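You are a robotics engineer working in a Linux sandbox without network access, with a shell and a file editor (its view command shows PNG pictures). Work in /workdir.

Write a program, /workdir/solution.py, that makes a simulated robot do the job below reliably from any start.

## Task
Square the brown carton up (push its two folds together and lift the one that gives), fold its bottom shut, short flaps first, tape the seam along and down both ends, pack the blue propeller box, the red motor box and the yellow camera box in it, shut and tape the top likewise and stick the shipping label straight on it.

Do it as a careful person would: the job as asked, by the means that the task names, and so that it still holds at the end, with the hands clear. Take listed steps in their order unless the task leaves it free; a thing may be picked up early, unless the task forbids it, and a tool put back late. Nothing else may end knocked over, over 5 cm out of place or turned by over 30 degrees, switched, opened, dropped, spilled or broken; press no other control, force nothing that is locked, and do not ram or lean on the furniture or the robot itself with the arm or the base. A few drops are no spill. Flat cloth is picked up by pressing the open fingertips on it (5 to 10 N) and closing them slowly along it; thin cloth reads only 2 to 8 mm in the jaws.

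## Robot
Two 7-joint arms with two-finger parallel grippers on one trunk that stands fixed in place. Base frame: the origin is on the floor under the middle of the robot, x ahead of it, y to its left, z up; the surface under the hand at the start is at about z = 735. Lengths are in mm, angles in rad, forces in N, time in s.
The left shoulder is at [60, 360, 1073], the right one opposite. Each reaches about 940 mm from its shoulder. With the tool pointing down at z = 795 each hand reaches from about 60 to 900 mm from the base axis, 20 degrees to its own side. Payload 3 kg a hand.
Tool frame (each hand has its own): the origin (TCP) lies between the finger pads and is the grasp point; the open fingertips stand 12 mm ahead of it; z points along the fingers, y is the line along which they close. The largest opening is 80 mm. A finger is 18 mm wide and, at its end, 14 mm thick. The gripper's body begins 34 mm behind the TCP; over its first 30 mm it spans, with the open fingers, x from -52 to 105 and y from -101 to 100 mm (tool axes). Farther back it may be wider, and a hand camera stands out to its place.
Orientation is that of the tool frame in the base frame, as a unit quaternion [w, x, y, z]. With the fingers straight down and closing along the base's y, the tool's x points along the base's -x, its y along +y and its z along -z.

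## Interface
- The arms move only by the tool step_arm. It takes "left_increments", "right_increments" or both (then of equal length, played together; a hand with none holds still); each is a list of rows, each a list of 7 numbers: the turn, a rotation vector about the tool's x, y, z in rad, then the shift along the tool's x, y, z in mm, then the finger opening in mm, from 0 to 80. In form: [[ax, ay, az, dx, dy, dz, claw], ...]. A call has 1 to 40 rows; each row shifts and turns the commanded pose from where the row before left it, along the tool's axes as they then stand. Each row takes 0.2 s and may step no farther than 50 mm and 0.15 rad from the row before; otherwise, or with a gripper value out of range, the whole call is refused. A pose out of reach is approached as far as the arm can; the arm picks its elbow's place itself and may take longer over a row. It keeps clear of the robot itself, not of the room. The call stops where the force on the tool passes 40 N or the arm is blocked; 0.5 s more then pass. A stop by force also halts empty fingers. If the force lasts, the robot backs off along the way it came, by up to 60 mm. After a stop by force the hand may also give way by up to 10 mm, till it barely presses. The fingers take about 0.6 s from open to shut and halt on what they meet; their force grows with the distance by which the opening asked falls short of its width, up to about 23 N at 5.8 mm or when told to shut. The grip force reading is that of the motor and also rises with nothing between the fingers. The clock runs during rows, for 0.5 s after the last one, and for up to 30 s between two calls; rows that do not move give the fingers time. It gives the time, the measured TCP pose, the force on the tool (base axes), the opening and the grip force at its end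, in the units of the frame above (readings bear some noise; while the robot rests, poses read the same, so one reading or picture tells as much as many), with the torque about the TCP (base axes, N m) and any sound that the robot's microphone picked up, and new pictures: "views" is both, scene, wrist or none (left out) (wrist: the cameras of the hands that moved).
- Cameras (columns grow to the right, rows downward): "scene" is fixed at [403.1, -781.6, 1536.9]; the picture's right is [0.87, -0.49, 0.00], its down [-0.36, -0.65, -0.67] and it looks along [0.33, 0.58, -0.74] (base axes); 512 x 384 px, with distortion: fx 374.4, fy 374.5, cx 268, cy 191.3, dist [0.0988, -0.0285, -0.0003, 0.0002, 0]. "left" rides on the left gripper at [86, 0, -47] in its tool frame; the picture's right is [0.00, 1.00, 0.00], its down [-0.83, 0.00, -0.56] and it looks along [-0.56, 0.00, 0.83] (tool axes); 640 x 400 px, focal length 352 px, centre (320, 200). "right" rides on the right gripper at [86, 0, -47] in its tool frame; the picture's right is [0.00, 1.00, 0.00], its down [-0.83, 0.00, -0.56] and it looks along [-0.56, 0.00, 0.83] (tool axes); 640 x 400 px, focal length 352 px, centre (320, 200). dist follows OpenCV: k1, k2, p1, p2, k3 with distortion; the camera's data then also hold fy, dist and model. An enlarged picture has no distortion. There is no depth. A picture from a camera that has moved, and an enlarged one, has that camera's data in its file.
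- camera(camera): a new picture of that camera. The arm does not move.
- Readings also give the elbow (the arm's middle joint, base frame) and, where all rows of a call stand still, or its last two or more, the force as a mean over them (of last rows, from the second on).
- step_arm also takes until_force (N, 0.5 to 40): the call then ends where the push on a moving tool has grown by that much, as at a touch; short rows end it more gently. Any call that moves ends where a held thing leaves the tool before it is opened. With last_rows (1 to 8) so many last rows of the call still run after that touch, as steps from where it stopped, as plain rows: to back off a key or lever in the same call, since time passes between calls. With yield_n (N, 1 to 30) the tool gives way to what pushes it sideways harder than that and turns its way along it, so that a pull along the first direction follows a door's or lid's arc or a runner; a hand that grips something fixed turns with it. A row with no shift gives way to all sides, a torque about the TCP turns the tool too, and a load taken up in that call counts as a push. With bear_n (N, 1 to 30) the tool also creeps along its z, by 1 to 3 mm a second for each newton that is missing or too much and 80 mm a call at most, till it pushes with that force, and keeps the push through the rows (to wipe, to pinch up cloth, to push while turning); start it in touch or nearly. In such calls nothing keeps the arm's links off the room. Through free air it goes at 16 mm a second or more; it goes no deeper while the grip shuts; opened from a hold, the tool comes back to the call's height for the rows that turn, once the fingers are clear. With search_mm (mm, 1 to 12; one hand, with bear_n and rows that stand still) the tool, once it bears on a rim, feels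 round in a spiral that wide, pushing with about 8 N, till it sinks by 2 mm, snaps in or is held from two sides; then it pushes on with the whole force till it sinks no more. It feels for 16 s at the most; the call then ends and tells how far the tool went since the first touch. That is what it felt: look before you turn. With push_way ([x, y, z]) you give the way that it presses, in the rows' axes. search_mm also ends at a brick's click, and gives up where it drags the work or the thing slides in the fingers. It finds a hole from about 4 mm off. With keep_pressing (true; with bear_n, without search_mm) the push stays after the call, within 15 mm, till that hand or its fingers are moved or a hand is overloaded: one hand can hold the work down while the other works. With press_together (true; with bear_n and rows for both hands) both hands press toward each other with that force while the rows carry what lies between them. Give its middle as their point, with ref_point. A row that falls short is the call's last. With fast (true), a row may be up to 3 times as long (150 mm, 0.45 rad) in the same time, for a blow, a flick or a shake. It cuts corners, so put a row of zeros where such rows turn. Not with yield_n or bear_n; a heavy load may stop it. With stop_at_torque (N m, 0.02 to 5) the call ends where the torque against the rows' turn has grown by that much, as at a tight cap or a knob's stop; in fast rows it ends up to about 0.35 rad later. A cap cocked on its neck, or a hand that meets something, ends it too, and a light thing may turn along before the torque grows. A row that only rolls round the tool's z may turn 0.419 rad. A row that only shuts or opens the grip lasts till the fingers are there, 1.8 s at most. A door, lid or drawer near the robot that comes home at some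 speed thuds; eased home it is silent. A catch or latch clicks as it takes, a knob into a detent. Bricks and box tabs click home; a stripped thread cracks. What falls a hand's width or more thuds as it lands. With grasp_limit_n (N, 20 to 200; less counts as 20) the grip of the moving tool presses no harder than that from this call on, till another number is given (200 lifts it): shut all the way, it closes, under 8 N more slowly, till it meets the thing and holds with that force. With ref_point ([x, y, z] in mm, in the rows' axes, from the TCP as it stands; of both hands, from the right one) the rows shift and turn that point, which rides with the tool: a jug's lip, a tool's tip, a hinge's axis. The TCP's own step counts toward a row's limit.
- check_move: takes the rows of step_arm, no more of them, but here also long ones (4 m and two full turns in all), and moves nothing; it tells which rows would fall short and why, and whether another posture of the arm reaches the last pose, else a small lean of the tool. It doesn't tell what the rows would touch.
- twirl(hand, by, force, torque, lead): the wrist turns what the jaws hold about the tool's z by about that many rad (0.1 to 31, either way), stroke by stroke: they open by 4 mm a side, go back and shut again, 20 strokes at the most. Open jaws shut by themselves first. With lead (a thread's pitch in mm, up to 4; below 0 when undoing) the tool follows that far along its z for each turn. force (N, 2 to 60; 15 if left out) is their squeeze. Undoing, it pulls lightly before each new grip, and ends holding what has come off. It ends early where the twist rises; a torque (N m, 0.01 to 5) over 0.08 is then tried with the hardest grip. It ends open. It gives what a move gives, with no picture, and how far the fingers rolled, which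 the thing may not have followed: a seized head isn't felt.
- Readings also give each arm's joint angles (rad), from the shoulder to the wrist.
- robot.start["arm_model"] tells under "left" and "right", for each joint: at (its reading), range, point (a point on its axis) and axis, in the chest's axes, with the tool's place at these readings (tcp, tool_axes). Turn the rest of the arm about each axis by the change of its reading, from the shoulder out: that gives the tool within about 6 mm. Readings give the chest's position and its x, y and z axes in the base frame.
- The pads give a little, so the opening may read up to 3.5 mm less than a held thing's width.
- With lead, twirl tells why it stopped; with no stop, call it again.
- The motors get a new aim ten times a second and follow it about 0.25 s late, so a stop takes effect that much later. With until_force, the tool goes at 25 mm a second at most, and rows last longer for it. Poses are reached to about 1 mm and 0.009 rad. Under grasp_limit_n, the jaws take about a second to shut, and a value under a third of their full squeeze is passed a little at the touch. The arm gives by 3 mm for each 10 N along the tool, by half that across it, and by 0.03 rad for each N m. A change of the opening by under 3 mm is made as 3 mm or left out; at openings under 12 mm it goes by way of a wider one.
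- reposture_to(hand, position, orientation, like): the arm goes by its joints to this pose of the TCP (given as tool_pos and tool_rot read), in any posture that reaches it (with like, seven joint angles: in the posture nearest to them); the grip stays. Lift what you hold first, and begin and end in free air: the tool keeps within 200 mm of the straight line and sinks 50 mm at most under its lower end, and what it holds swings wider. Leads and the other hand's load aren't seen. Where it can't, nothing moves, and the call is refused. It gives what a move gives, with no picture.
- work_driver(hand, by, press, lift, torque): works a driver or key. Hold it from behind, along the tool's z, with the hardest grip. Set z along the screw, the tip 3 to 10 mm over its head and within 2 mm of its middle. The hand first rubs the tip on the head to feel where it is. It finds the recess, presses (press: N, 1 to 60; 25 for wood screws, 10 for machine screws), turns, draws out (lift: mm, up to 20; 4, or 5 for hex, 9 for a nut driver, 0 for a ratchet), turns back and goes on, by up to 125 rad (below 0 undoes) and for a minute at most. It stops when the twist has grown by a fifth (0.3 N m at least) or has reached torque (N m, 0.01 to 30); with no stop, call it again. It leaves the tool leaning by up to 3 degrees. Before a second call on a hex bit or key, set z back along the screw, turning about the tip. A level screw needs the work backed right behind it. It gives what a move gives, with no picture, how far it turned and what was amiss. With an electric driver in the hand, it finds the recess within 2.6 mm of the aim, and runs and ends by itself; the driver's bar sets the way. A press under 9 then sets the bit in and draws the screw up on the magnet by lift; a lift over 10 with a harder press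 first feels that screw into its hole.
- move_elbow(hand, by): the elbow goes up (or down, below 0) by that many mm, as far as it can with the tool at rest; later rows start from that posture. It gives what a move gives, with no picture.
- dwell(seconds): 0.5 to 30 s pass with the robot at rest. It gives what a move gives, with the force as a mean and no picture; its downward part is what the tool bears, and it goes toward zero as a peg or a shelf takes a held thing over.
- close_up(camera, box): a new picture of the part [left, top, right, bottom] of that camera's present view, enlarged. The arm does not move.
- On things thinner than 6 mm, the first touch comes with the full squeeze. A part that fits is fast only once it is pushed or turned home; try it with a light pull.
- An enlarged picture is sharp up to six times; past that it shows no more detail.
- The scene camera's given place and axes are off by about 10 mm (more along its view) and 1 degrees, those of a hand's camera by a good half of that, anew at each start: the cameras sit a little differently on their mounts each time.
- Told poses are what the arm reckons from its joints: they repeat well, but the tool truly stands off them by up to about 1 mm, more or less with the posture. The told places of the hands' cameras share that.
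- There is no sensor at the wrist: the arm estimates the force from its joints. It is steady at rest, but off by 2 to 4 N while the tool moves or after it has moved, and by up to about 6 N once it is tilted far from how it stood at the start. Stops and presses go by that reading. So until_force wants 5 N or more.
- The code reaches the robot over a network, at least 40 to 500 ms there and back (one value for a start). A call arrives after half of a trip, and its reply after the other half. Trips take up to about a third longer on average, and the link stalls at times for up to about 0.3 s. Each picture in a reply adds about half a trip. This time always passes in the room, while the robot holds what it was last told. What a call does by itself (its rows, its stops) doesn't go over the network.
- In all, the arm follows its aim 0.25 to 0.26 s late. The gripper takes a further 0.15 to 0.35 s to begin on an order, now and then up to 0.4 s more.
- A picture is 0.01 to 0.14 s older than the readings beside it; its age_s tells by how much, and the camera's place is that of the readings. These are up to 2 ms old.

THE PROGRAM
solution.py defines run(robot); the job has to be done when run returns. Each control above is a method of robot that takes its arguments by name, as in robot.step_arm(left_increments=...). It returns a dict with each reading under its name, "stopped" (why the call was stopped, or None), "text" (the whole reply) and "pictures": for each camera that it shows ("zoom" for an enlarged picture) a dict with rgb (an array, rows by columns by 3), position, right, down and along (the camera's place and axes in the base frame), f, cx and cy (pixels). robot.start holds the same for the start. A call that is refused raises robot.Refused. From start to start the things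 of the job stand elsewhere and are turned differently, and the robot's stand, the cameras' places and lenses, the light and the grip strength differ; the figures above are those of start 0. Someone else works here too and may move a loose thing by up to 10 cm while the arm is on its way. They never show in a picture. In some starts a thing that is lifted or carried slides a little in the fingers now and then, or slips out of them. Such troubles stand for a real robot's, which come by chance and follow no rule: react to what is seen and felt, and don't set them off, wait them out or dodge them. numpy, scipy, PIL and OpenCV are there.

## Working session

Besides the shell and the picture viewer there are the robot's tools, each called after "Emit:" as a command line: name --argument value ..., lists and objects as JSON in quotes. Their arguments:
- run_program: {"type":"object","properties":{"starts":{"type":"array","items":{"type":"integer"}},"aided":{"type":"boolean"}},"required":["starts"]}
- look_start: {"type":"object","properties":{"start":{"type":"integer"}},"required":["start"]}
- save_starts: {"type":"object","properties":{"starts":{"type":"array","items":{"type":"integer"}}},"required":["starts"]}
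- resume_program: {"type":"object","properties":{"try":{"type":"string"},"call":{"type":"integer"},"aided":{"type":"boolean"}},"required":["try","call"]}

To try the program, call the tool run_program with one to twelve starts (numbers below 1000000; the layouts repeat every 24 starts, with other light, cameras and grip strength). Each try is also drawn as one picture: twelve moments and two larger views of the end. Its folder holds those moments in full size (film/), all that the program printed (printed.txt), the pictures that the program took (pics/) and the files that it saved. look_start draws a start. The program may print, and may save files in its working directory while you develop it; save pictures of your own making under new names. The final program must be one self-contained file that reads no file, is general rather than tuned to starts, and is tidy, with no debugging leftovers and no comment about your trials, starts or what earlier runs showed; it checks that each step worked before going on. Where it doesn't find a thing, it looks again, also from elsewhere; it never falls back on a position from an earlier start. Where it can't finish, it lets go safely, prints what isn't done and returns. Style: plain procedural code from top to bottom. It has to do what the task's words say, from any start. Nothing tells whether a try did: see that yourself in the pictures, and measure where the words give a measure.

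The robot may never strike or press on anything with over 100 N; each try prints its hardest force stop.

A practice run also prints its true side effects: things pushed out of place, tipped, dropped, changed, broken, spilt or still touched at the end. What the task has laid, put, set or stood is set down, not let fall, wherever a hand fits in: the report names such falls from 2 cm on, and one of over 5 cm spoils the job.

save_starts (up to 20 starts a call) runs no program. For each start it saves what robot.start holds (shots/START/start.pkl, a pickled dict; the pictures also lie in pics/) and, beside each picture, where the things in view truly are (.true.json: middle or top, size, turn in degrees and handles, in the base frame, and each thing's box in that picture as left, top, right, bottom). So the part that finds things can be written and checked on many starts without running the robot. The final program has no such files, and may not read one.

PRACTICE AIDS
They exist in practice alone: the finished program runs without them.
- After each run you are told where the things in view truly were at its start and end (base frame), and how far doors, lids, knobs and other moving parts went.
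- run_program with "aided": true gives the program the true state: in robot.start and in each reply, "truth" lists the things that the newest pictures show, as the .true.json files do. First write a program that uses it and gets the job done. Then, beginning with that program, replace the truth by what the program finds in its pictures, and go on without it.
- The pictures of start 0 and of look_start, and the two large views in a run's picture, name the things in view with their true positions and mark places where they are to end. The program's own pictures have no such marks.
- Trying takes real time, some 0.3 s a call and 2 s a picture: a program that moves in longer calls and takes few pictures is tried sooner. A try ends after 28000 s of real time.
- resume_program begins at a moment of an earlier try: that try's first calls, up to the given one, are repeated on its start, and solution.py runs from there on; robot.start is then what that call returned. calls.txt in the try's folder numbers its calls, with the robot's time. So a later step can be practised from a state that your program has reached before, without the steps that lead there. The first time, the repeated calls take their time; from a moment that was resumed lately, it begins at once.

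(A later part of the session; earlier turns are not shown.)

```bash
cd /workdir && wc -l src/* && cat src/1core.py src/2see.py
```

```text
  243 src/1core.py
   93 src/2see.py
  261 src/3find.py
  206 src/4boxes.py
  148 src/5carton.py
  188 src/6seal.py
  137 src/7pack.py
  121 src/dev.py
 1397 total
"""Erect a carton, pack three boxes in it, tape it shut and label it.

Lengths are in mm and angles in degrees. A pose is (position, rotation matrix), and a waypoint
is a pose with an optional finger opening. A place on the table is (x, y, yaw).
"""
from types import SimpleNamespace

import cv2
import numpy as np
from scipy.optimize import least_squares
from scipy.spatial.transform import Rotation

X, Y, Z = np.eye(3)
HANDS = ('left', 'right')
SHOULDER = {'left': np.array([60., 360., 1073.]), 'right': np.array([60., -360., 1073.])}
TABLE = 735.
SAFE = 1090.            # a fingertip at this height clears everything on the table

S = SimpleNamespace()   # the robot, its last readings and what is known of the scene


class Trouble(Exception):
    """A step did not work."""


class OutOfReach(Trouble):
    """An arm could not follow its path."""


class Slipped(Trouble):
    """What a hand held has left it."""


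# ---------------------------------------------------------------- geometry

def vec(*values):
    return np.array(values, float)


def unit(v):
    return np.asarray(v, float) / np.linalg.norm(v)


def sin(angle):
    return np.sin(np.radians(angle))


def cos(angle):
    return np.cos(np.radians(angle))


def wrap(angle, period=360):
    return (angle + period / 2) % period - period / 2


def bearing(v):
    return np.degrees(np.arctan2(v[1], v[0]))


def rot(axis, angle):
    return Rotation.from_rotvec(unit(axis) * np.radians(angle)).as_matrix()


def frame(z, x):
    """The tool's orientation with its fingers along z and its camera side toward x."""
    z = unit(z)
    x = unit(x - z * (x @ z))
    return np.column_stack([x, np.cross(z, x), z])


DOWN = frame(-Z, -X)


def pointing(azimuth, pitch, roll=0):
    """The hand points toward the azimuth and down by the pitch; unrolled, its camera is on top."""
    return rot(Z, azimuth) @ rot(Y, pitch) @ rot(X, roll) @ frame(X, Z)


def axes(place, z=TABLE):
    """The origin, forward axis and left axis of a place."""
    return vec(place[0], place[1], z), rot(Z, place[2]) @ X, rot(Z, place[2]) @ Y


def shifted(waypoint, by):
    return (waypoint[0] + by, *waypoint[1:])


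def back_off(waypoint, distance):
    return shifted(waypoint, -waypoint[1][:, 2] * distance)


def touching(point, normal, R):
    """The waypoint at which the shut fingertips just touch a surface, their middle over this point."""
    return point + normal * (np.abs(normal @ R) @ vec(9, 14, 0)) - R[:, 2] * 12, R, 0


# ---------------------------------------------------------------- motion

def pose(hand):
    w, x, y, z = S.now[hand + '_tool_rot']
    return vec(*S.now[hand + '_tool_pos']), Rotation.from_quat([x, y, z, w]).as_matrix()


def force(hand):
    return vec(*S.now[hand + '_contact_force'])


def width(hand):
    return S.now[hand + '_grip_width']


def heard(sound):
    return sound in S.sounds


def move(step=45, turn=8, **options):
    """Take the hands named in the options through their waypoints, side by side."""
    paths = {hand: options.pop(hand) for hand in HANDS if hand in options}
    rows = {hand: [] for hand in paths}
    for i in range(max(map(len, paths.values()))):
        goals = {hand: path[min(i, len(path) - 1)] for hand, path in paths.items()}
        turns = {hand: Rotation.from_matrix(S.aim[hand][1].T @ goals[hand][1]).as_rotvec() for hand in paths}
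        count = int(np.ceil(max(max(np.linalg.norm(goals[hand][0] - S.aim[hand][0]) / step,
                                    np.degrees(np.linalg.norm(turns[hand])) / turn, 1) for hand in paths)))
        for hand, goal in goals.items():
            p, R = S.aim[hand]
            if len(goal) > 2:
                S.claw[hand] = goal[2]
            for k in range(count):
                now = R @ Rotation.from_rotvec(turns[hand] * k / count).as_matrix()
                row = [*turns[hand] / count, *now.T @ (goal[0] - p) / count, S.claw[hand]]
                rows[hand].append([float(v) for v in row])
            S.aim[hand] = goal[:2]
    S.sounds = ''
    for i in range(0, max(map(len, rows.values())), 40):
        S.now = S.robot.step_arm(**{hand + '_increments': r[i:i + 40] for hand, r in rows.items()}, **options)
        S.sounds += ' '.join(line for line in S.now['text'].split('\n') if line.startswith('heard'))
        if S.now['stopped'] or 'short' in S.now['text']:
            for hand in paths:
                S.aim[hand] = pose(hand)
            if 'left the tool' in S.now['text']:
                raise Slipped('a thing slipped out of the fingers')
            if 'until_force' in options and S.now['stopped']:
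                return True
            if S.now['stopped']:
                raise Trouble('a move was stopped: ' + S.now['stopped'])
            raise OutOfReach('a pose is out of reach')
    return False


def go(hand, *waypoints, **options):
    return move(**{hand: waypoints}, **options)


def grip(hand, opening, **options):
    """Set the fingers, give them time, and tell how wide they stand."""
    go(hand, *[(*S.aim[hand], opening)] * 3, **options)
    return width(hand)


def lean_and_spin(R):
    """Split an orientation into a lean from straight down and a spin about the vertical."""
    axis = np.cross(-Z, R[:, 2])
    lean = axis / max(np.linalg.norm(axis), 1e-9) * np.arccos(np.clip(-R[2, 2], -1, 1))
    return lean, bearing(Rotation.from_rotvec(-lean).as_matrix() @ R @ DOWN.T @ X)


def swing(hand, start, goal):
    """Waypoints from one pose to another that turn the wrist the way its last joint allows."""
    side = 1 if hand == 'left' else -1
    ends = []
    for p, R in (start[:2], goal[:2]):
        lean, spin = lean_and_spin(R)
        middle = bearing(p - 207 * R[:, 2] - SHOULDER[hand]) - 45 * side
        ends.append(vec(*p, *lean, middle + wrap(spin - middle)))
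    change = ends[1] - ends[0]
    count = int(max(abs(change[6]) / 24, np.linalg.norm(change[3:6]) / .4)) + 1
    steps = [ends[0] + change * k / count for k in range(1, count + 1)]
    return [(s[:3], Rotation.from_rotvec(s[3:6]).as_matrix() @ rot(Z, s[6]) @ DOWN, *goal[2:]) for s in steps]


def route(hand, goal, over):
    """Waypoints up to the height 'over', across and down to the goal."""
    p, R = S.aim[hand]
    up, across = (vec(*p[:2], max(p[2], over)), R), (vec(*goal[0][:2], max(goal[0][2], over)), *goal[1:])
    return [up, *swing(hand, up, across), goal]


# Joint angles near which the left arm has room for each way of holding the hand.
POSTURES = {'down': [.4, .4, 0, 1.9, 0, 1, .6], 'level': [.9, .8, 0, 2.1, -2.3, 1.4, -.2],
            'edgewise': [.6, .5, 0, 2, -1.5, 2.4, .5], 'across': [.6, .7, -.1, 1.7, 1.4, .9, 1],
            'across, rolled': [.9, .5, -.3, 1.9, 1.9, .7, -2.1]}
REST = {'left': (vec(420, 300, SAFE), DOWN, 80), 'right': (vec(520, -520, SAFE), DOWN, 80)}


def reposture(goal, like, hand='left'):
    """Rise to the goal's height and take an arm there by its joints."""
    p, R = S.aim[hand]
    go(hand, (vec(*p[:2], max(p[2], goal[0][2])), R, *goal[2:]))
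    x, y, z, w = Rotation.from_matrix(goal[1]).as_quat()
    S.now = S.robot.reposture_to(hand=hand, position=[float(v) for v in goal[0]],
                                 orientation=[float(v) for v in (w, x, y, z)], like=[float(v) for v in like])
    S.aim[hand] = pose(hand)
    if S.now['stopped']:
        raise Trouble('a change of posture ended early: ' + S.now['stopped'])


def unwound(hand):
    """The joint angles that undo a shoulder which has turned the long way round, or None if it has not."""
    q = S.now[hand + '_joint angles']
    if q[1] < 0 and abs(q[0]) > 1.7:
        return [q[0] - np.pi * np.sign(q[0]), -q[1], q[2] - np.pi * np.sign(q[2]), *q[3:]]


def travel(over=SAFE, **goals):
    """Bring hands through free air to their goals."""
    routes = {hand: route(hand, goal, over) for hand, goal in goals.items()}
    longest = max(map(len, routes.values()))
    try:
        move(**{hand: r[:-1] + r[-2:-1] * (longest - len(r)) + r[-1:] for hand, r in routes.items()})
    except OutOfReach:
        if not any(map(unwound, goals)):
            raise
    for hand, goal in goals.items():
        like = unwound(hand)
        if like:
            go(hand, *route(hand, REST[hand][:2], over))
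            reposture(shifted(routes[hand][-2], Z * 45), like, hand)
        if np.linalg.norm(pose(hand)[0] - goal[0]) > 1.6:
            S.aim[hand] = pose(hand)
            go(hand, goal)


def rest(*hands):
    travel(**{hand: REST[hand] for hand in hands})


def begin(robot):
    S.robot, S.now, S.sounds, S.gun_home, S.erect = robot, robot.start, '', None, False
    S.aim = {hand: pose(hand) for hand in HANDS}
    S.claw = {hand: 80 for hand in HANDS}
    S.mount = {hand: np.zeros(6) for hand in HANDS}


# ---------------------------------------------------------------- pictures

def photograph(hand):
    picture = S.robot.camera(camera=hand)['pictures'][hand]
    return dict(picture, hand=hand, opening=width(hand))


def camera(picture, mount=None):
    """The place and axes of the camera, corrected for how it sits on its mount."""
    mount = S.mount[picture['hand']] if mount is None else mount
    R = np.column_stack([picture['right'], picture['down'], picture['along']])
    return picture['position'] + R @ mount[:3], R @ Rotation.from_rotvec(np.radians(mount[3:])).as_matrix()


def project(picture, points):
    """Pixel columns and rows of points in the base frame."""
    p, R = camera(picture)
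    q = (points - p) @ R
    return q[..., :2] / np.maximum(q[..., 2:], 1e-3) * picture['f'] + vec(picture['cx'] - .5, picture['cy'] - .5)


def on_plane(picture, pixels, z, mount=None):
    """The points at height z that these pixels show."""
    p, R = camera(picture, mount)
    flat = (pixels - vec(picture['cx'] - .5, picture['cy'] - .5)) / picture['f']
    rays = np.concatenate([flat, np.ones_like(flat[..., :1])], -1) @ R.T
    return p + rays * ((z - p[2]) / rays[..., 2:])


def sample(image, pixels):
    """Values of an image between its pixels."""
    flat = pixels.reshape(-1, 2).astype(np.float32)
    padded = np.concatenate([flat, np.zeros((-len(flat) % 1000, 2), np.float32)]).reshape(-1, 1000, 2)
    values = cv2.remap(image, padded, None, cv2.INTER_LINEAR, borderMode=cv2.BORDER_REPLICATE)
    return values.reshape(-1, *image.shape[2:])[:len(flat)].reshape(*pixels.shape[:-1], *image.shape[2:])


def in_view(picture, pixels):
    """Which pixels lie in the picture and are not covered by the camera's own fingers."""
    u, v = pixels[..., 0], pixels[..., 1]
    rows, columns = picture['rgb'].shape[:2]
    aside = np.abs(u - picture['cx']) - 3.6 * picture['opening'] / 2
    finger = (v > 280) & (aside > -25) & (aside < 90 + (v - 280))
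    return (u > 2) & (v > 2) & (u < columns - 3) & (v < rows - 3) & ~finger


def grid(xs, ys, z):
    return np.stack(np.broadcast_arrays(xs[:, None], ys[None, :], z), -1)


def calibrate(pictures):
    """Find how the cameras sit on their mounts: every view must put the table's grain in the same place."""
    size, half, search = 1.25, 14, 14
    floor = grid(np.arange(400, 1000, size), np.arange(-850, 550, size), TABLE)
    maps = []
    for picture in pictures:
        pixels = project(picture, floor)
        grey = np.log(sample(cv2.GaussianBlur(picture['rgb'].astype(np.float32).mean(2), (0, 0), .7), pixels) + 20)
        seen = cv2.erode(in_view(picture, pixels).astype(np.uint8), np.ones((2 * half + 1,) * 2), borderValue=0)
        maps.append((cv2.GaussianBlur(grey, (0, 0), .8) - cv2.GaussianBlur(grey, (0, 0), 4), seen))
    pairs = []
    for i, j in zip(*np.triu_indices(len(pictures), 1)):
        (a, seen_a), (b, seen_b) = maps[i], maps[j]
        shared = seen_a & cv2.erode(seen_b, np.ones((2 * search + 1,) * 2), borderValue=0)
        corners = cv2.goodFeaturesToTrack(np.clip(a, -.03, .03), 250, .002, 12, mask=shared, blockSize=15)
        found = []
        for c, r in [] if corners is None else corners[:, 0].astype(int):
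            reach = half + search
            match = cv2.matchTemplate(b[r - reach:r + reach + 1, c - reach:c + reach + 1],
                                      a[r - half:r + half + 1, c - half:c + half + 1], cv2.TM_CCOEFF_NORMED)
            m, n = np.unravel_index(match.argmax(), match.shape)
            if match.max() > .65 and 0 < min(m, n) and max(m, n) < 2 * search:
                peak = [(v[0] - v[2]) / (2 * (v[0] - 2 * v[1] + v[2]) - 1e-9)
                        for v in (match[m - 1:m + 2, n], match[m, n - 1:n + 2])]
                found.append([floor[r, c], floor[r, c] + size * vec(m - search + peak[0], n - search + peak[1], 0)])
        if found:
            found = np.array(found)
            pairs.append([(pictures[k], project(pictures[k], found[:, end])) for end, k in enumerate((i, j))])

    def misfit(mounts):
        mount = dict(zip(HANDS, mounts.reshape(2, 6)))
        gaps = [np.subtract(*[on_plane(p, pixels, TABLE, mount[p['hand']])[:, :2] for p, pixels in pair])
                for pair in pairs]
        return np.linalg.norm(np.concatenate(gaps), axis=1), np.concatenate(gaps)

    mounts = np.zeros(12)
    for scale in (8, 5, 3, 2, 1.5, 1, 1, .7, .7):
        weights = 1 / (1 + (misfit(mounts)[0][:, None] / scale) ** 2)
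        mounts = least_squares(lambda m: np.append(misfit(m)[1] * weights, m * np.tile([.2] * 3 + [2] * 3, 2)),
                               mounts, max_nfev=3).x
    S.mount = dict(zip(HANDS, mounts.reshape(2, 6)))
    return misfit(mounts)[0]
```

```bash
cd /workdir && cat src/3find.py src/4boxes.py
```

```text
# ---------------------------------------------------------------- finding things

def shades(picture):
    return np.log(picture['rgb'].astype(np.float32) + 20)


def colour_mask(picture, colour):
    red, green, blue = cv2.split(cv2.GaussianBlur(shades(picture), (0, 0), 1))
    mask = {'blue': (blue - red > .2) & (blue - green > .08),
            'red': (red - green > .4) & (red - green > 2.2 * (green - blue)),
            'yellow': (green - blue > .5) & (green - blue > 2.6 * (red - green)),
            'tape': (red - blue > .8) & (red - green > .25) & (green - blue > red - green),
            'white': (red - blue < .16) & (blue > np.percentile(red, 90) - .3)}[colour]
    return mask.astype(np.uint8)


def blobs(picture, mask, z):
    """Outlines of a mask's patches, largest first, with their middles and areas at height z."""
    mask = cv2.morphologyEx(mask, cv2.MORPH_CLOSE, np.ones((5, 5)))
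    found = []
    for contour in cv2.findContours(mask, cv2.RETR_EXTERNAL, cv2.CHAIN_APPROX_SIMPLE)[0]:
        hull = cv2.convexHull(contour)[:, 0]
        if cv2.contourArea(contour) > 60:
            points = on_plane(picture, hull.astype(float), z)[:, :2].astype(np.float32)
            found.append((hull, vec(*cv2.minAreaRect(points)[0]), cv2.contourArea(points)))
    return sorted(found, key=lambda blob: -blob[2])


def filled(picture, hulls):
    image = np.zeros(picture['rgb'].shape[:2], np.float32)
    for hull in hulls:
        cv2.fillConvexPoly(image, hull, 1)
    return image


def loop(points):
    return [(vec(*a), vec(*b)) for a, b in zip(points, [*points[1:], points[0]])]


def rectangle(x0, x1, y0, y1, z):
    return loop([(x0, y0, z), (x1, y0, z), (x1, y1, z), (x0, y1, z)])


def cuboid(x0, x1, y0, y1, z0, z1):
    """The edges of a block; each names the outward normals of the faces that it bounds."""
    edges = rectangle(x0, x1, y0, y1, z1)
    normals = [-Y, X, Y, -X]
    for k, (a, b) in enumerate(rectangle(x0, x1, y0, y1, z0)):
        edges += [(a, b, normals[k]), (a, a + Z * (z1 - z0), normals[k], normals[k - 1])]
    return edges


def placed(places, points):
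    """Points of a model at each of the places."""
    c, s = cos(places[:, 2:]), sin(places[:, 2:])
    x, y, z = points.T
    return np.stack(np.broadcast_arrays(places[:, :1] + c * x - s * y, places[:, 1:2] + s * x + c * y, z), -1)


def fit(picture, image, edges, guess, span, turn, contrast=.2):
    """The place near the guess where a model's edges best match an image's, and the share that match."""
    starts = np.array([edge[0] for edge in edges])
    ends = np.array([edge[1] for edge in edges])
    lengths = np.linalg.norm(ends - starts, axis=1)
    counts = np.ceil(lengths * 110 / lengths.sum()).astype(int)
    which = np.repeat(np.arange(len(edges)), counts)
    along = np.concatenate([(np.arange(n) + .5) / n for n in counts])[:, None]
    points = starts[which] * (1 - along) + ends[which] * along
    ahead = points + (ends - starts)[which] / lengths[which, None]
    faces = np.array([[*edge[2:], Z, Z][:2] if len(edge) != 3 else [edge[2]] * 2 for edge in edges])[which]
    eye = camera(picture)[0]
    pixel = np.linalg.norm(placed(vec(*guess)[None], points)[0].mean(0) - eye) / picture['f']
    radius = np.linalg.norm(points[:, :2], axis=1).max()

    def rate(places, slopes):
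        world = placed(places, points)
        pixels = project(picture, world)
        run = project(picture, placed(places, ahead)) - pixels
        run /= np.linalg.norm(run, axis=-1, keepdims=True) + 1e-9
        gx, gy = (sample(slope, pixels).reshape(*pixels.shape[:2], -1) for slope in slopes)
        across = np.sqrt(np.mean((gy * run[..., :1] - gx * run[..., 1:]) ** 2, -1))
        lengthwise = np.sqrt(np.mean((gx * run[..., :1] + gy * run[..., 1:]) ** 2, -1))
        normals = [placed(places * Z, faces[:, k]) for k in (0, 1)]
        facing = np.maximum(*[((eye - world) * n).sum(-1) for n in normals]) > 0
        seen = facing & in_view(picture, pixels)
        match = (across / (across + contrast) - .6 * lengthwise / (lengthwise + contrast)) * seen
        return match.sum(1) / facing.sum(1), (match > .25).sum(1) / facing.sum(1)

    def lattice(reach, step):
        return np.arange(-np.ceil(reach / step), np.ceil(reach / step) + 1) * step

    step = max(span / 14, 2 * pixel)
    offsets = np.meshgrid(lattice(span, step), lattice(span, step), lattice(turn, np.degrees(1.5 * step / radius)))
    best = (guess + np.stack(offsets, -1).reshape(-1, 3))[:, None]
    around = np.stack(np.meshgrid(*[[0, -1, 1]] * 3), -1).reshape(-1, 3) * vec(1, 1, np.degrees(1 / radius))
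    while step > pixel / 8:
        blur = max(.6 * step / pixel, 1)
        smooth = cv2.GaussianBlur(image, (0, 0), blur)
        slopes = [cv2.Sobel(smooth, -1, *order) * blur * .31 for order in ((1, 0), (0, 1))]
        if best.shape[1] == 1:
            scores = np.concatenate([rate(part, slopes)[0] for part in np.array_split(best[:, 0], len(best) // 2000 + 1)])
            best = best[np.argsort(-scores)[:40], 0]
        step /= 2
        for _ in range(2):
            tries = best[:, None] + around * step
            scores = rate(tries.reshape(-1, 3), slopes)[0].reshape(len(best), -1)
            best = tries[np.arange(len(best)), scores.argmax(1)]
        best = best[np.argsort(-scores.max(1))[:max(len(best) // 2, 3)]]
    return best[0], rate(best[:1], slopes)[1][0]


def table_rim(picture, points):
    """How far the light falls across each of the rows of points, in the median."""
    pixels = project(picture, points)
    light = np.where(in_view(picture, pixels), sample(shades(picture)[..., 0], pixels), np.nan)
    return np.median(np.nan_to_num(light[:-8] - light[8:]), axis=1)


def find_table(from_above, from_front):
    """The x of the table's front edge and the y of its left end."""
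    xs, ys = np.arange(from_above['position'][0], 350, -1.), np.arange(200, 600.)
    edge = xs[4 + table_rim(from_above, grid(xs, np.arange(-50, 280, 5.), TABLE)).argmax()]
    fall = table_rim(from_front, grid(np.arange(edge + 20, edge + 230, 5.), ys, TABLE).swapaxes(0, 1))
    return edge, ys[4 + np.argmax(fall > .7 * fall.max())]


BOXES = {'blue': (140, 40, 30), 'red': (85, 45, 35), 'yellow': (60, 45, 35)}


def find_box(picture, colour):
    """The place of a box on the table and its length, width and height as it lies."""
    a, b, c = BOXES[colour]
    for hull, middle, area in blobs(picture, colour_mask(picture, colour), TABLE + c / 2):
        if middle[0] > S.edge - 20 and -330 < middle[1] < S.end + 10 and .6 * b * c < area < 4 * a * b:
            patch, results = filled(picture, [hull]), []
            for size in ((a, b, c), (a, c, b), (b, c, a)):
                edges = cuboid(-size[0] / 2, size[0] / 2, -size[1] / 2, size[1] / 2, TABLE, TABLE + size[2])
                place, share = fit(picture, np.dstack([shades(picture), patch]), edges, vec(*middle, 0), 14, 90)
                corners = project(picture, placed(place[None], np.array([edge[0] for edge in edges]))[0])
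                model = filled(picture, [cv2.convexHull(corners.round().astype(np.int32))])
                results.append(((model * patch).sum() / np.maximum(model, patch).sum(), place, size))
                if results[0][0] > .88:
                    break
            overlap, place, size = max(results, key=lambda result: result[0] + .06 * (result[2][2] == c))
            S.q = [round(float(r[0]), 2) for r in results]
            if overlap > .75:
                return place, size


HANDLE = cuboid(-152.5, -26, -27, -8, 749.5, 778.5)
HUB = loop([(34 + 36 * cos(a), 10.5 + 36 * sin(a), 790) for a in range(0, 360, 20)])


def find_gun(picture):
    """The place of the tape gun, from its red handle and hub."""
    parts = [blob for blob in blobs(picture, colour_mask(picture, 'red'), 780) if blob[1][1] < -300 and blob[2] > 1200][:2]
    if len(parts) == 2:
        lengths = [max(cv2.minAreaRect(on_plane(picture, p[0] * 1., 780)[:, :2].astype(np.float32))[1]) for p in parts]
        hub, handle = (parts[k][1] for k in np.argsort(lengths))
        yaw = bearing(hub - handle) - 12
        guess = vec(*hub - rot(Z, yaw)[:2, :2] @ vec(34, 10.5), yaw)
        place, share = fit(picture, filled(picture, [part[0] for part in parts]), HANDLE + HUB, guess, 20, 12)
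        S.q = share
        if share > .45:
            return place


LABEL = rectangle(-57, 57, -38, 38, 810)


def find_label(picture):
    """The place of the label on its feeder; its forward axis points from the free end to the feeder."""
    for hull, middle, area in blobs(picture, colour_mask(picture, 'white'), 810):
        if S.edge + 80 < middle[0] < S.edge + 520 and -250 < middle[1] < S.end and 4000 < area < 13000:
            place, share = fit(picture, shades(picture), LABEL, vec(*middle, 0), 25, 60, contrast=.4)
            S.q = share
            if share > .6:
                return place


# The flat carton, about the middle of its lower long wall: bottom flaps toward -x, left fold at +y.
FLAT = (loop([(-133, 117, 742.5), (133, 117, 742.5), (133, -48, 748.5), (137, -48, 749), (137, -287, 749),
              (-137, -287, 749), (-137, -48, 749), (-133, -48, 748.5)])
        + [(vec(s * 51, -48, 747), vec(s * 133, -48, 747)) for s in (-1, 1)])
# The squared carton on its side, in the same axes.
ROOF = rectangle(-136, 136, -120, 120, 911)
BOTTOM, TOP = 924, 840      # the height of the shut face when the bottom is up and when the top is up


def racked(edges, top):
    """The short flaps lock the carton 2.3 degrees short of square; turning it over mirrors the slant."""
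    slant = .04 if top == BOTTOM else -.04
    return [(*(end + X * end[1] * slant for end in edge[:2]), *edge[2:]) for edge in edges]


def shut_edges(top):
    walls = cuboid(-123, 123, -88, 88, TABLE, top - 4)[4:]
    return racked(rectangle(-120, 120, -87.5, 87.5, top) + walls + [(vec(-118, 0, top), vec(118, 0, top))], top)


def standing_edges(top, spread, short_flaps_up=False):
    """The carton on end with its upper long flaps open, spread outward by an angle."""
    hinge, out, up = top - 1, 86.5 + 86 * sin(spread), top - 1 + 86 * cos(spread)
    edges = cuboid(-123, 123, -88, 88, TABLE, hinge - 2)[4:]
    for s in (-1, 1):
        edges += loop([(-118, s * 86.5, hinge), (-118, s * out, up), (118, s * out, up), (118, s * 86.5, hinge)])[:3]
        if short_flaps_up:
            edges += loop([(s * 121.5, y, top + z) for y, z in ((-83, -1), (-83, 81), (83, 81), (83, -1))])[:3]
        else:
            edges += [(vec(s * 122, -85, hinge - 2), vec(s * 122, 85, hinge - 2))]
    return racked(edges, top)


SPREAD = 49     # how far the long top flaps lean outward during packing
OPEN = standing_edges(TOP, SPREAD, True)


def find_carton(picture, edges, guess, span=40, turn=12, least=.45):
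    place, share = fit(picture, shades(picture), edges, guess, span, turn)
    S.q = share
    if share > least:
        return place


def find_rack(picture, roof):
    """How many mm the lying carton's roof stands to the left of its floor, from the slant of its mouth."""
    middle, ahead, left = axes(roof, 910)
    light, racks = shades(picture).mean(2), np.arange(-40, 40, .5)
    down, across = np.linspace(.08, .92, 60)[:, None, None], np.arange(113, 131, .5)[:, None]

    def sharpness(rack, side):
        points = middle - ahead * 133 + left * side * across - (Z * 173 + left * rack) * down
        return np.sum(np.diff(sample(light, project(picture, points)).mean(0)) ** 2)

    return racks[np.argmax([sharpness(rack, -1) * sharpness(rack, 1) for rack in racks])]


def viewpoint(target, distance, spin=0, lean=0):
    """The pose from which a hand's camera sees the target a little above the middle of its picture."""
    R = rot(Z, spin) @ rot(Y, -lean) @ DOWN
    return target - R @ (vec(86, 0, -47) + distance * vec(-.49, 0, .87)), R, 80


def around(target, distance, spins=(0, -35, 35), lean=0):
    """Viewpoints on a target from several sides, and then from higher up."""
    return [viewpoint(target, distance * far, spin, lean) for far in (1, 1.3) for spin in spins]


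def seek(hand, what, finder, views, here=False):
    """Look for a thing from one viewpoint after another, if so asked beginning where the hand is."""
    for view in [None] * here + views:
        if view is not None:
            try:
                travel(over=min(SAFE, max(view[0][2], S.clear)), **{hand: view})
            except OutOfReach:
                pass
        found = finder(photograph(hand))
        if found is not None:
            return found
    raise Trouble(what + ' was not found')

# ---------------------------------------------------------------- survey

def survey():
    """Calibrate the cameras, find everything and choose where to work."""
    views = [((vec(400, 150, 1190), rot(Y, -8) @ DOWN), (vec(400, -430, 1190), rot(Y, -8) @ DOWN)),
             ((vec(620, 260, 1080), rot(Z, -90) @ DOWN), (vec(620, -440, 1080), rot(Z, 90) @ DOWN)),
             ((vec(620, 100, 1000), rot(Z, 45) @ DOWN), (vec(620, -340, 1000), rot(Z, -45) @ DOWN))]
    pictures = {hand: [] for hand in HANDS}
    for left, right in views:
        travel(over=0, left=left, right=right)
        for hand in HANDS:
            pictures[hand].append(photograph(hand))
    calibrate(pictures['left'] + pictures['right'])
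    S.edge, S.end = find_table(pictures['left'][1], pictures['left'][0])
    S.clear = 900

    def first(hand, what, finder, y):
        for picture in pictures[hand]:
            found = finder(picture)
            if found is not None:
                return found
        return seek(hand, what, finder, around(vec(S.edge + 220, y, TABLE), 420))

    S.boxes = {colour: first('left', f'the {colour} box', lambda p: find_box(p, colour), 120) for colour in BOXES}
    S.label = first('left', 'the label', find_label, 120)
    S.gun = first('right', 'the tape gun', find_gun, -560)
    S.carton = first('right', 'the carton', lambda p: find_carton(p, FLAT, vec(S.edge + 190, -170, 0), 150, 40), -250)
    roll = placed(S.gun[None], vec(35, 10, 0)[None])[0, 0]
    S.lying = vec(S.edge + 85, max(-135, roll[1] + 378), 0)
    S.standing = taping_place()
    S.upright = vec(S.standing[0] - 6, -120, -24)
    S.parking = max(S.lying[1] + 215, S.standing[1] + 225)


# ---------------------------------------------------------------- handling the boxes

# How each box is held for packing: the hand's lean, and how far from the box's middle it grips.
HOLDS = {'blue': (14, 11), 'red': (10, -22), 'yellow': (22, 10)}


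def hand_points(opening):
    """Points on the outside of the fingers, the gripper's body and its camera, in tool axes."""
    half = opening / 2
    points = [(x, s * y, z) for x in (-10, 10) for s in (-1, 1) for y, z in ((half, 12), (half + 14, 12), (half + 26, -8))]
    points += [(x, y, z) for x in (-19, 19) for y in np.linspace(-102, 102, 9) for z in (-34, -100)]
    points += [(x, y, z) for x in (-52, 80, 115) for y in (-17, 17) for z in (-45, -85)]
    return np.array(points + [(50 * cos(a), 50 * sin(a), z) for a in range(0, 360, 45) for z in (-112, -160, -200)])


def gap(points, solids):
    """The least distance from points to solids, each a place, half a length, half a width and a top."""
    least = np.inf
    for place, length, breadth, top in solids:
        local = (points - vec(*place[:2], top)) @ rot(Z, place[2])
        outside = np.stack([np.abs(local[..., 0]) - length, np.abs(local[..., 1]) - breadth, local[..., 2]], -1)
        least = np.minimum(least, (np.linalg.norm(np.maximum(outside, 0), axis=-1) + np.minimum(outside.max(-1), 0)).min(-1))
    return least


def feeder():
    return vec(*placed(S.label[None], vec(14, 0, 0)[None])[0, 0, :2], S.label[2]), 73, 60, 812


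def obstacles(but, packing):
    """What stands around a box: the feeder, the other boxes and, at packing time, the open carton."""
    solids = [feeder()] + [(place, size[0] / 2, size[1] / 2, TABLE + size[2])
                           for colour, (place, size) in S.boxes.items() if colour != but]
    if S.erect or packing:
        carton = S.carton if S.erect else S.upright
        solids += [(carton, 125, 158, 900), (carton, 125, 88, 925)]
    return solids


def reach(hand, p, R):
    """How far the wrist is from the shoulder, measured level."""
    return np.linalg.norm((p - 207 * R[:, 2] - SHOULDER[hand])[:2])


def best_grasp(colour, place, size, packing):
    """The roomiest way for the left hand to take a box, or None: a waypoint, and the yaw, tilt and offset of the hold."""
    ways = [HOLDS[colour]] if packing else [(tilt, share * (size[0] / 2 - 18))
                                            for tilt in (0, 10, -10, 20, -20) for share in (0, -.7, .7)]
    solids, opening, options = obstacles(colour, packing), min(size[1] + 20, 80), []
    for yaw in (place[2], place[2] + 180):
        for tilt, offset in ways:
            for roll in (0, -6, 6, -12, 12):
                R = rot(Z, yaw) @ rot(X, roll) @ rot(Y, tilt) @ DOWN
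                p = vec(*place[:2], TABLE + size[2] - 3) + rot(Z, yaw) @ X * offset
                room = gap(p + hand_points(opening) @ R.T, solids)
                far = reach('left', p, R)
                twist = wrap(yaw - bearing(p - SHOULDER['left']) + 45)
                if room > 4 and far < 775 and abs(twist) < 135:
                    cost = abs(roll) + (abs(tilt) + abs(offset)) / 4 * (not packing) + abs(twist) / 20
                    options.append((min(room, 14) - cost - max(far - 740, 0) / 3, (p, R, opening), (yaw, tilt, offset)))
    return max(options, key=lambda option: option[0])[1:] if options else None


def held_at(place, z, hold):
    """The pose that brings the held box level to a place, its top at height z."""
    _, tilt, offset = hold
    return vec(*place[:2], z - 3) + rot(Z, place[2]) @ X * offset, rot(Z, place[2]) @ rot(Y, tilt) @ DOWN


def look_for_box(colour, here=False):
    """Look where the box was last, and then over the rest of the table."""
    last = vec(*S.boxes[colour][0][:2], TABLE)
    views = [viewpoint(last, 330), viewpoint(last, 430, -35), viewpoint(last, 430, 35)]
    views += [viewpoint(vec(S.edge + 130, y, TABLE), 460, spin) for y, spin in ((220, 0), (60, -90), (-80, -45))]
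    S.boxes[colour] = seek('left', f'the {colour} box', lambda p: find_box(p, colour), views, here)


def take_box(colour, packing):
    """Pick a box up with the left hand and tell how it is held; None if there is no way to take it so."""
    for attempt in range(6):
        place, size = S.boxes[colour]
        grasp = best_grasp(colour, place, size, packing)
        if grasp is None:
            return None
        travel(over=S.clear, left=shifted(grasp[0], Z * 130))
        look_for_box(colour, here=True)
        if np.linalg.norm(S.boxes[colour][0][:2] - place[:2]) > 15:
            continue
        grasp = best_grasp(colour, *S.boxes[colour], packing)
        if grasp is None:
            return None
        travel(over=S.aim['left'][0][2], left=shifted(grasp[0], Z * 45))
        if not go('left', grasp[0], step=12, until_force=12) and holds(grip('left', 0), colour):
            go('left', shifted(S.aim['left'], Z * 30), step=15)
            if holds(width('left'), colour):
                return grasp[1]
        let_go(colour)
    raise Trouble(f'the {colour} box could not be picked up')


def holds(opening, colour):
    return abs(opening + 1 - S.boxes[colour][1][1]) < 5


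def let_go(colour):
    grip('left', min(S.boxes[colour][1][1] + 14, 80))
    go('left', shifted(S.aim['left'], Z * 30), step=12)
    go('left', shifted(S.aim['left'], Z * 60))


def find_fallen(colour):
    """Find a box again that has slipped out of the fingers."""
    S.boxes[colour] = (vec(*pose('left')[0][:2], 0), S.boxes[colour][1])
    grip('left', 80)
    look_for_box(colour)


def outline(place, size):
    points = grid(np.linspace(-.5, .5, 7) * size[0], np.linspace(-.5, .5, 3) * size[1], TABLE)
    return placed(place[None], points.reshape(-1, 3))[0]


def out_of_the_way(colour, place, size):
    clear = S.erect or outline(place, size)[:, 1].min() > S.parking
    return clear and best_grasp(colour, place, size, True) is not None


def parking_spot(colour):
    place, size = S.boxes[colour]
    spots = []
    for x in np.arange(S.edge + 40, S.edge + 300, 15):
        for y in np.arange(S.parking + 25, S.end - 30, 15):
            for yaw in (0, -90):
                points = outline(vec(x, y, yaw), size)
                room = min(gap(points, obstacles(colour, False)) - 40, points[:, 0].min() - S.edge - 12,
                           S.end - 12 - points[:, 1].max())
                if room > 0:
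                    distance = np.linalg.norm(vec(x, y) - place[:2])
                    spots.append((min(room, 10) + min(y, 260) / 8 - distance / 40, vec(x, y, yaw)))
    for _, spot in sorted(spots, key=lambda s: -s[0]):
        if out_of_the_way(colour, spot, size):
            return spot
    raise Trouble(f'there is no room to put the {colour} box aside')


def put_aside(colour):
    """Move a box to where it is clear of the work and easy to take."""
    for attempt in range(5):
        if out_of_the_way(colour, *S.boxes[colour]):
            return
        try:
            hold = take_box(colour, False)
            if hold is None:
                raise Trouble(f'the {colour} box is out of reach')
            spot, size = parking_spot(colour), S.boxes[colour][1]
            goal = held_at(spot, TABLE + size[2], hold)
            travel(over=S.clear - 40, left=shifted(goal, Z * 20))
            go('left', shifted(goal, Z * .5), step=8, until_force=12)
        except Slipped:
            find_fallen(colour)
            continue
        S.boxes[colour] = (spot, size)
        let_go(colour)
        look_for_box(colour, here=True)
    raise Trouble(f'the {colour} box could not be put aside')


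def clear_the_table():
    rest('right')
    for colour in sorted(S.boxes, key=lambda c: -S.boxes[c][0][1]):
        put_aside(colour)
```

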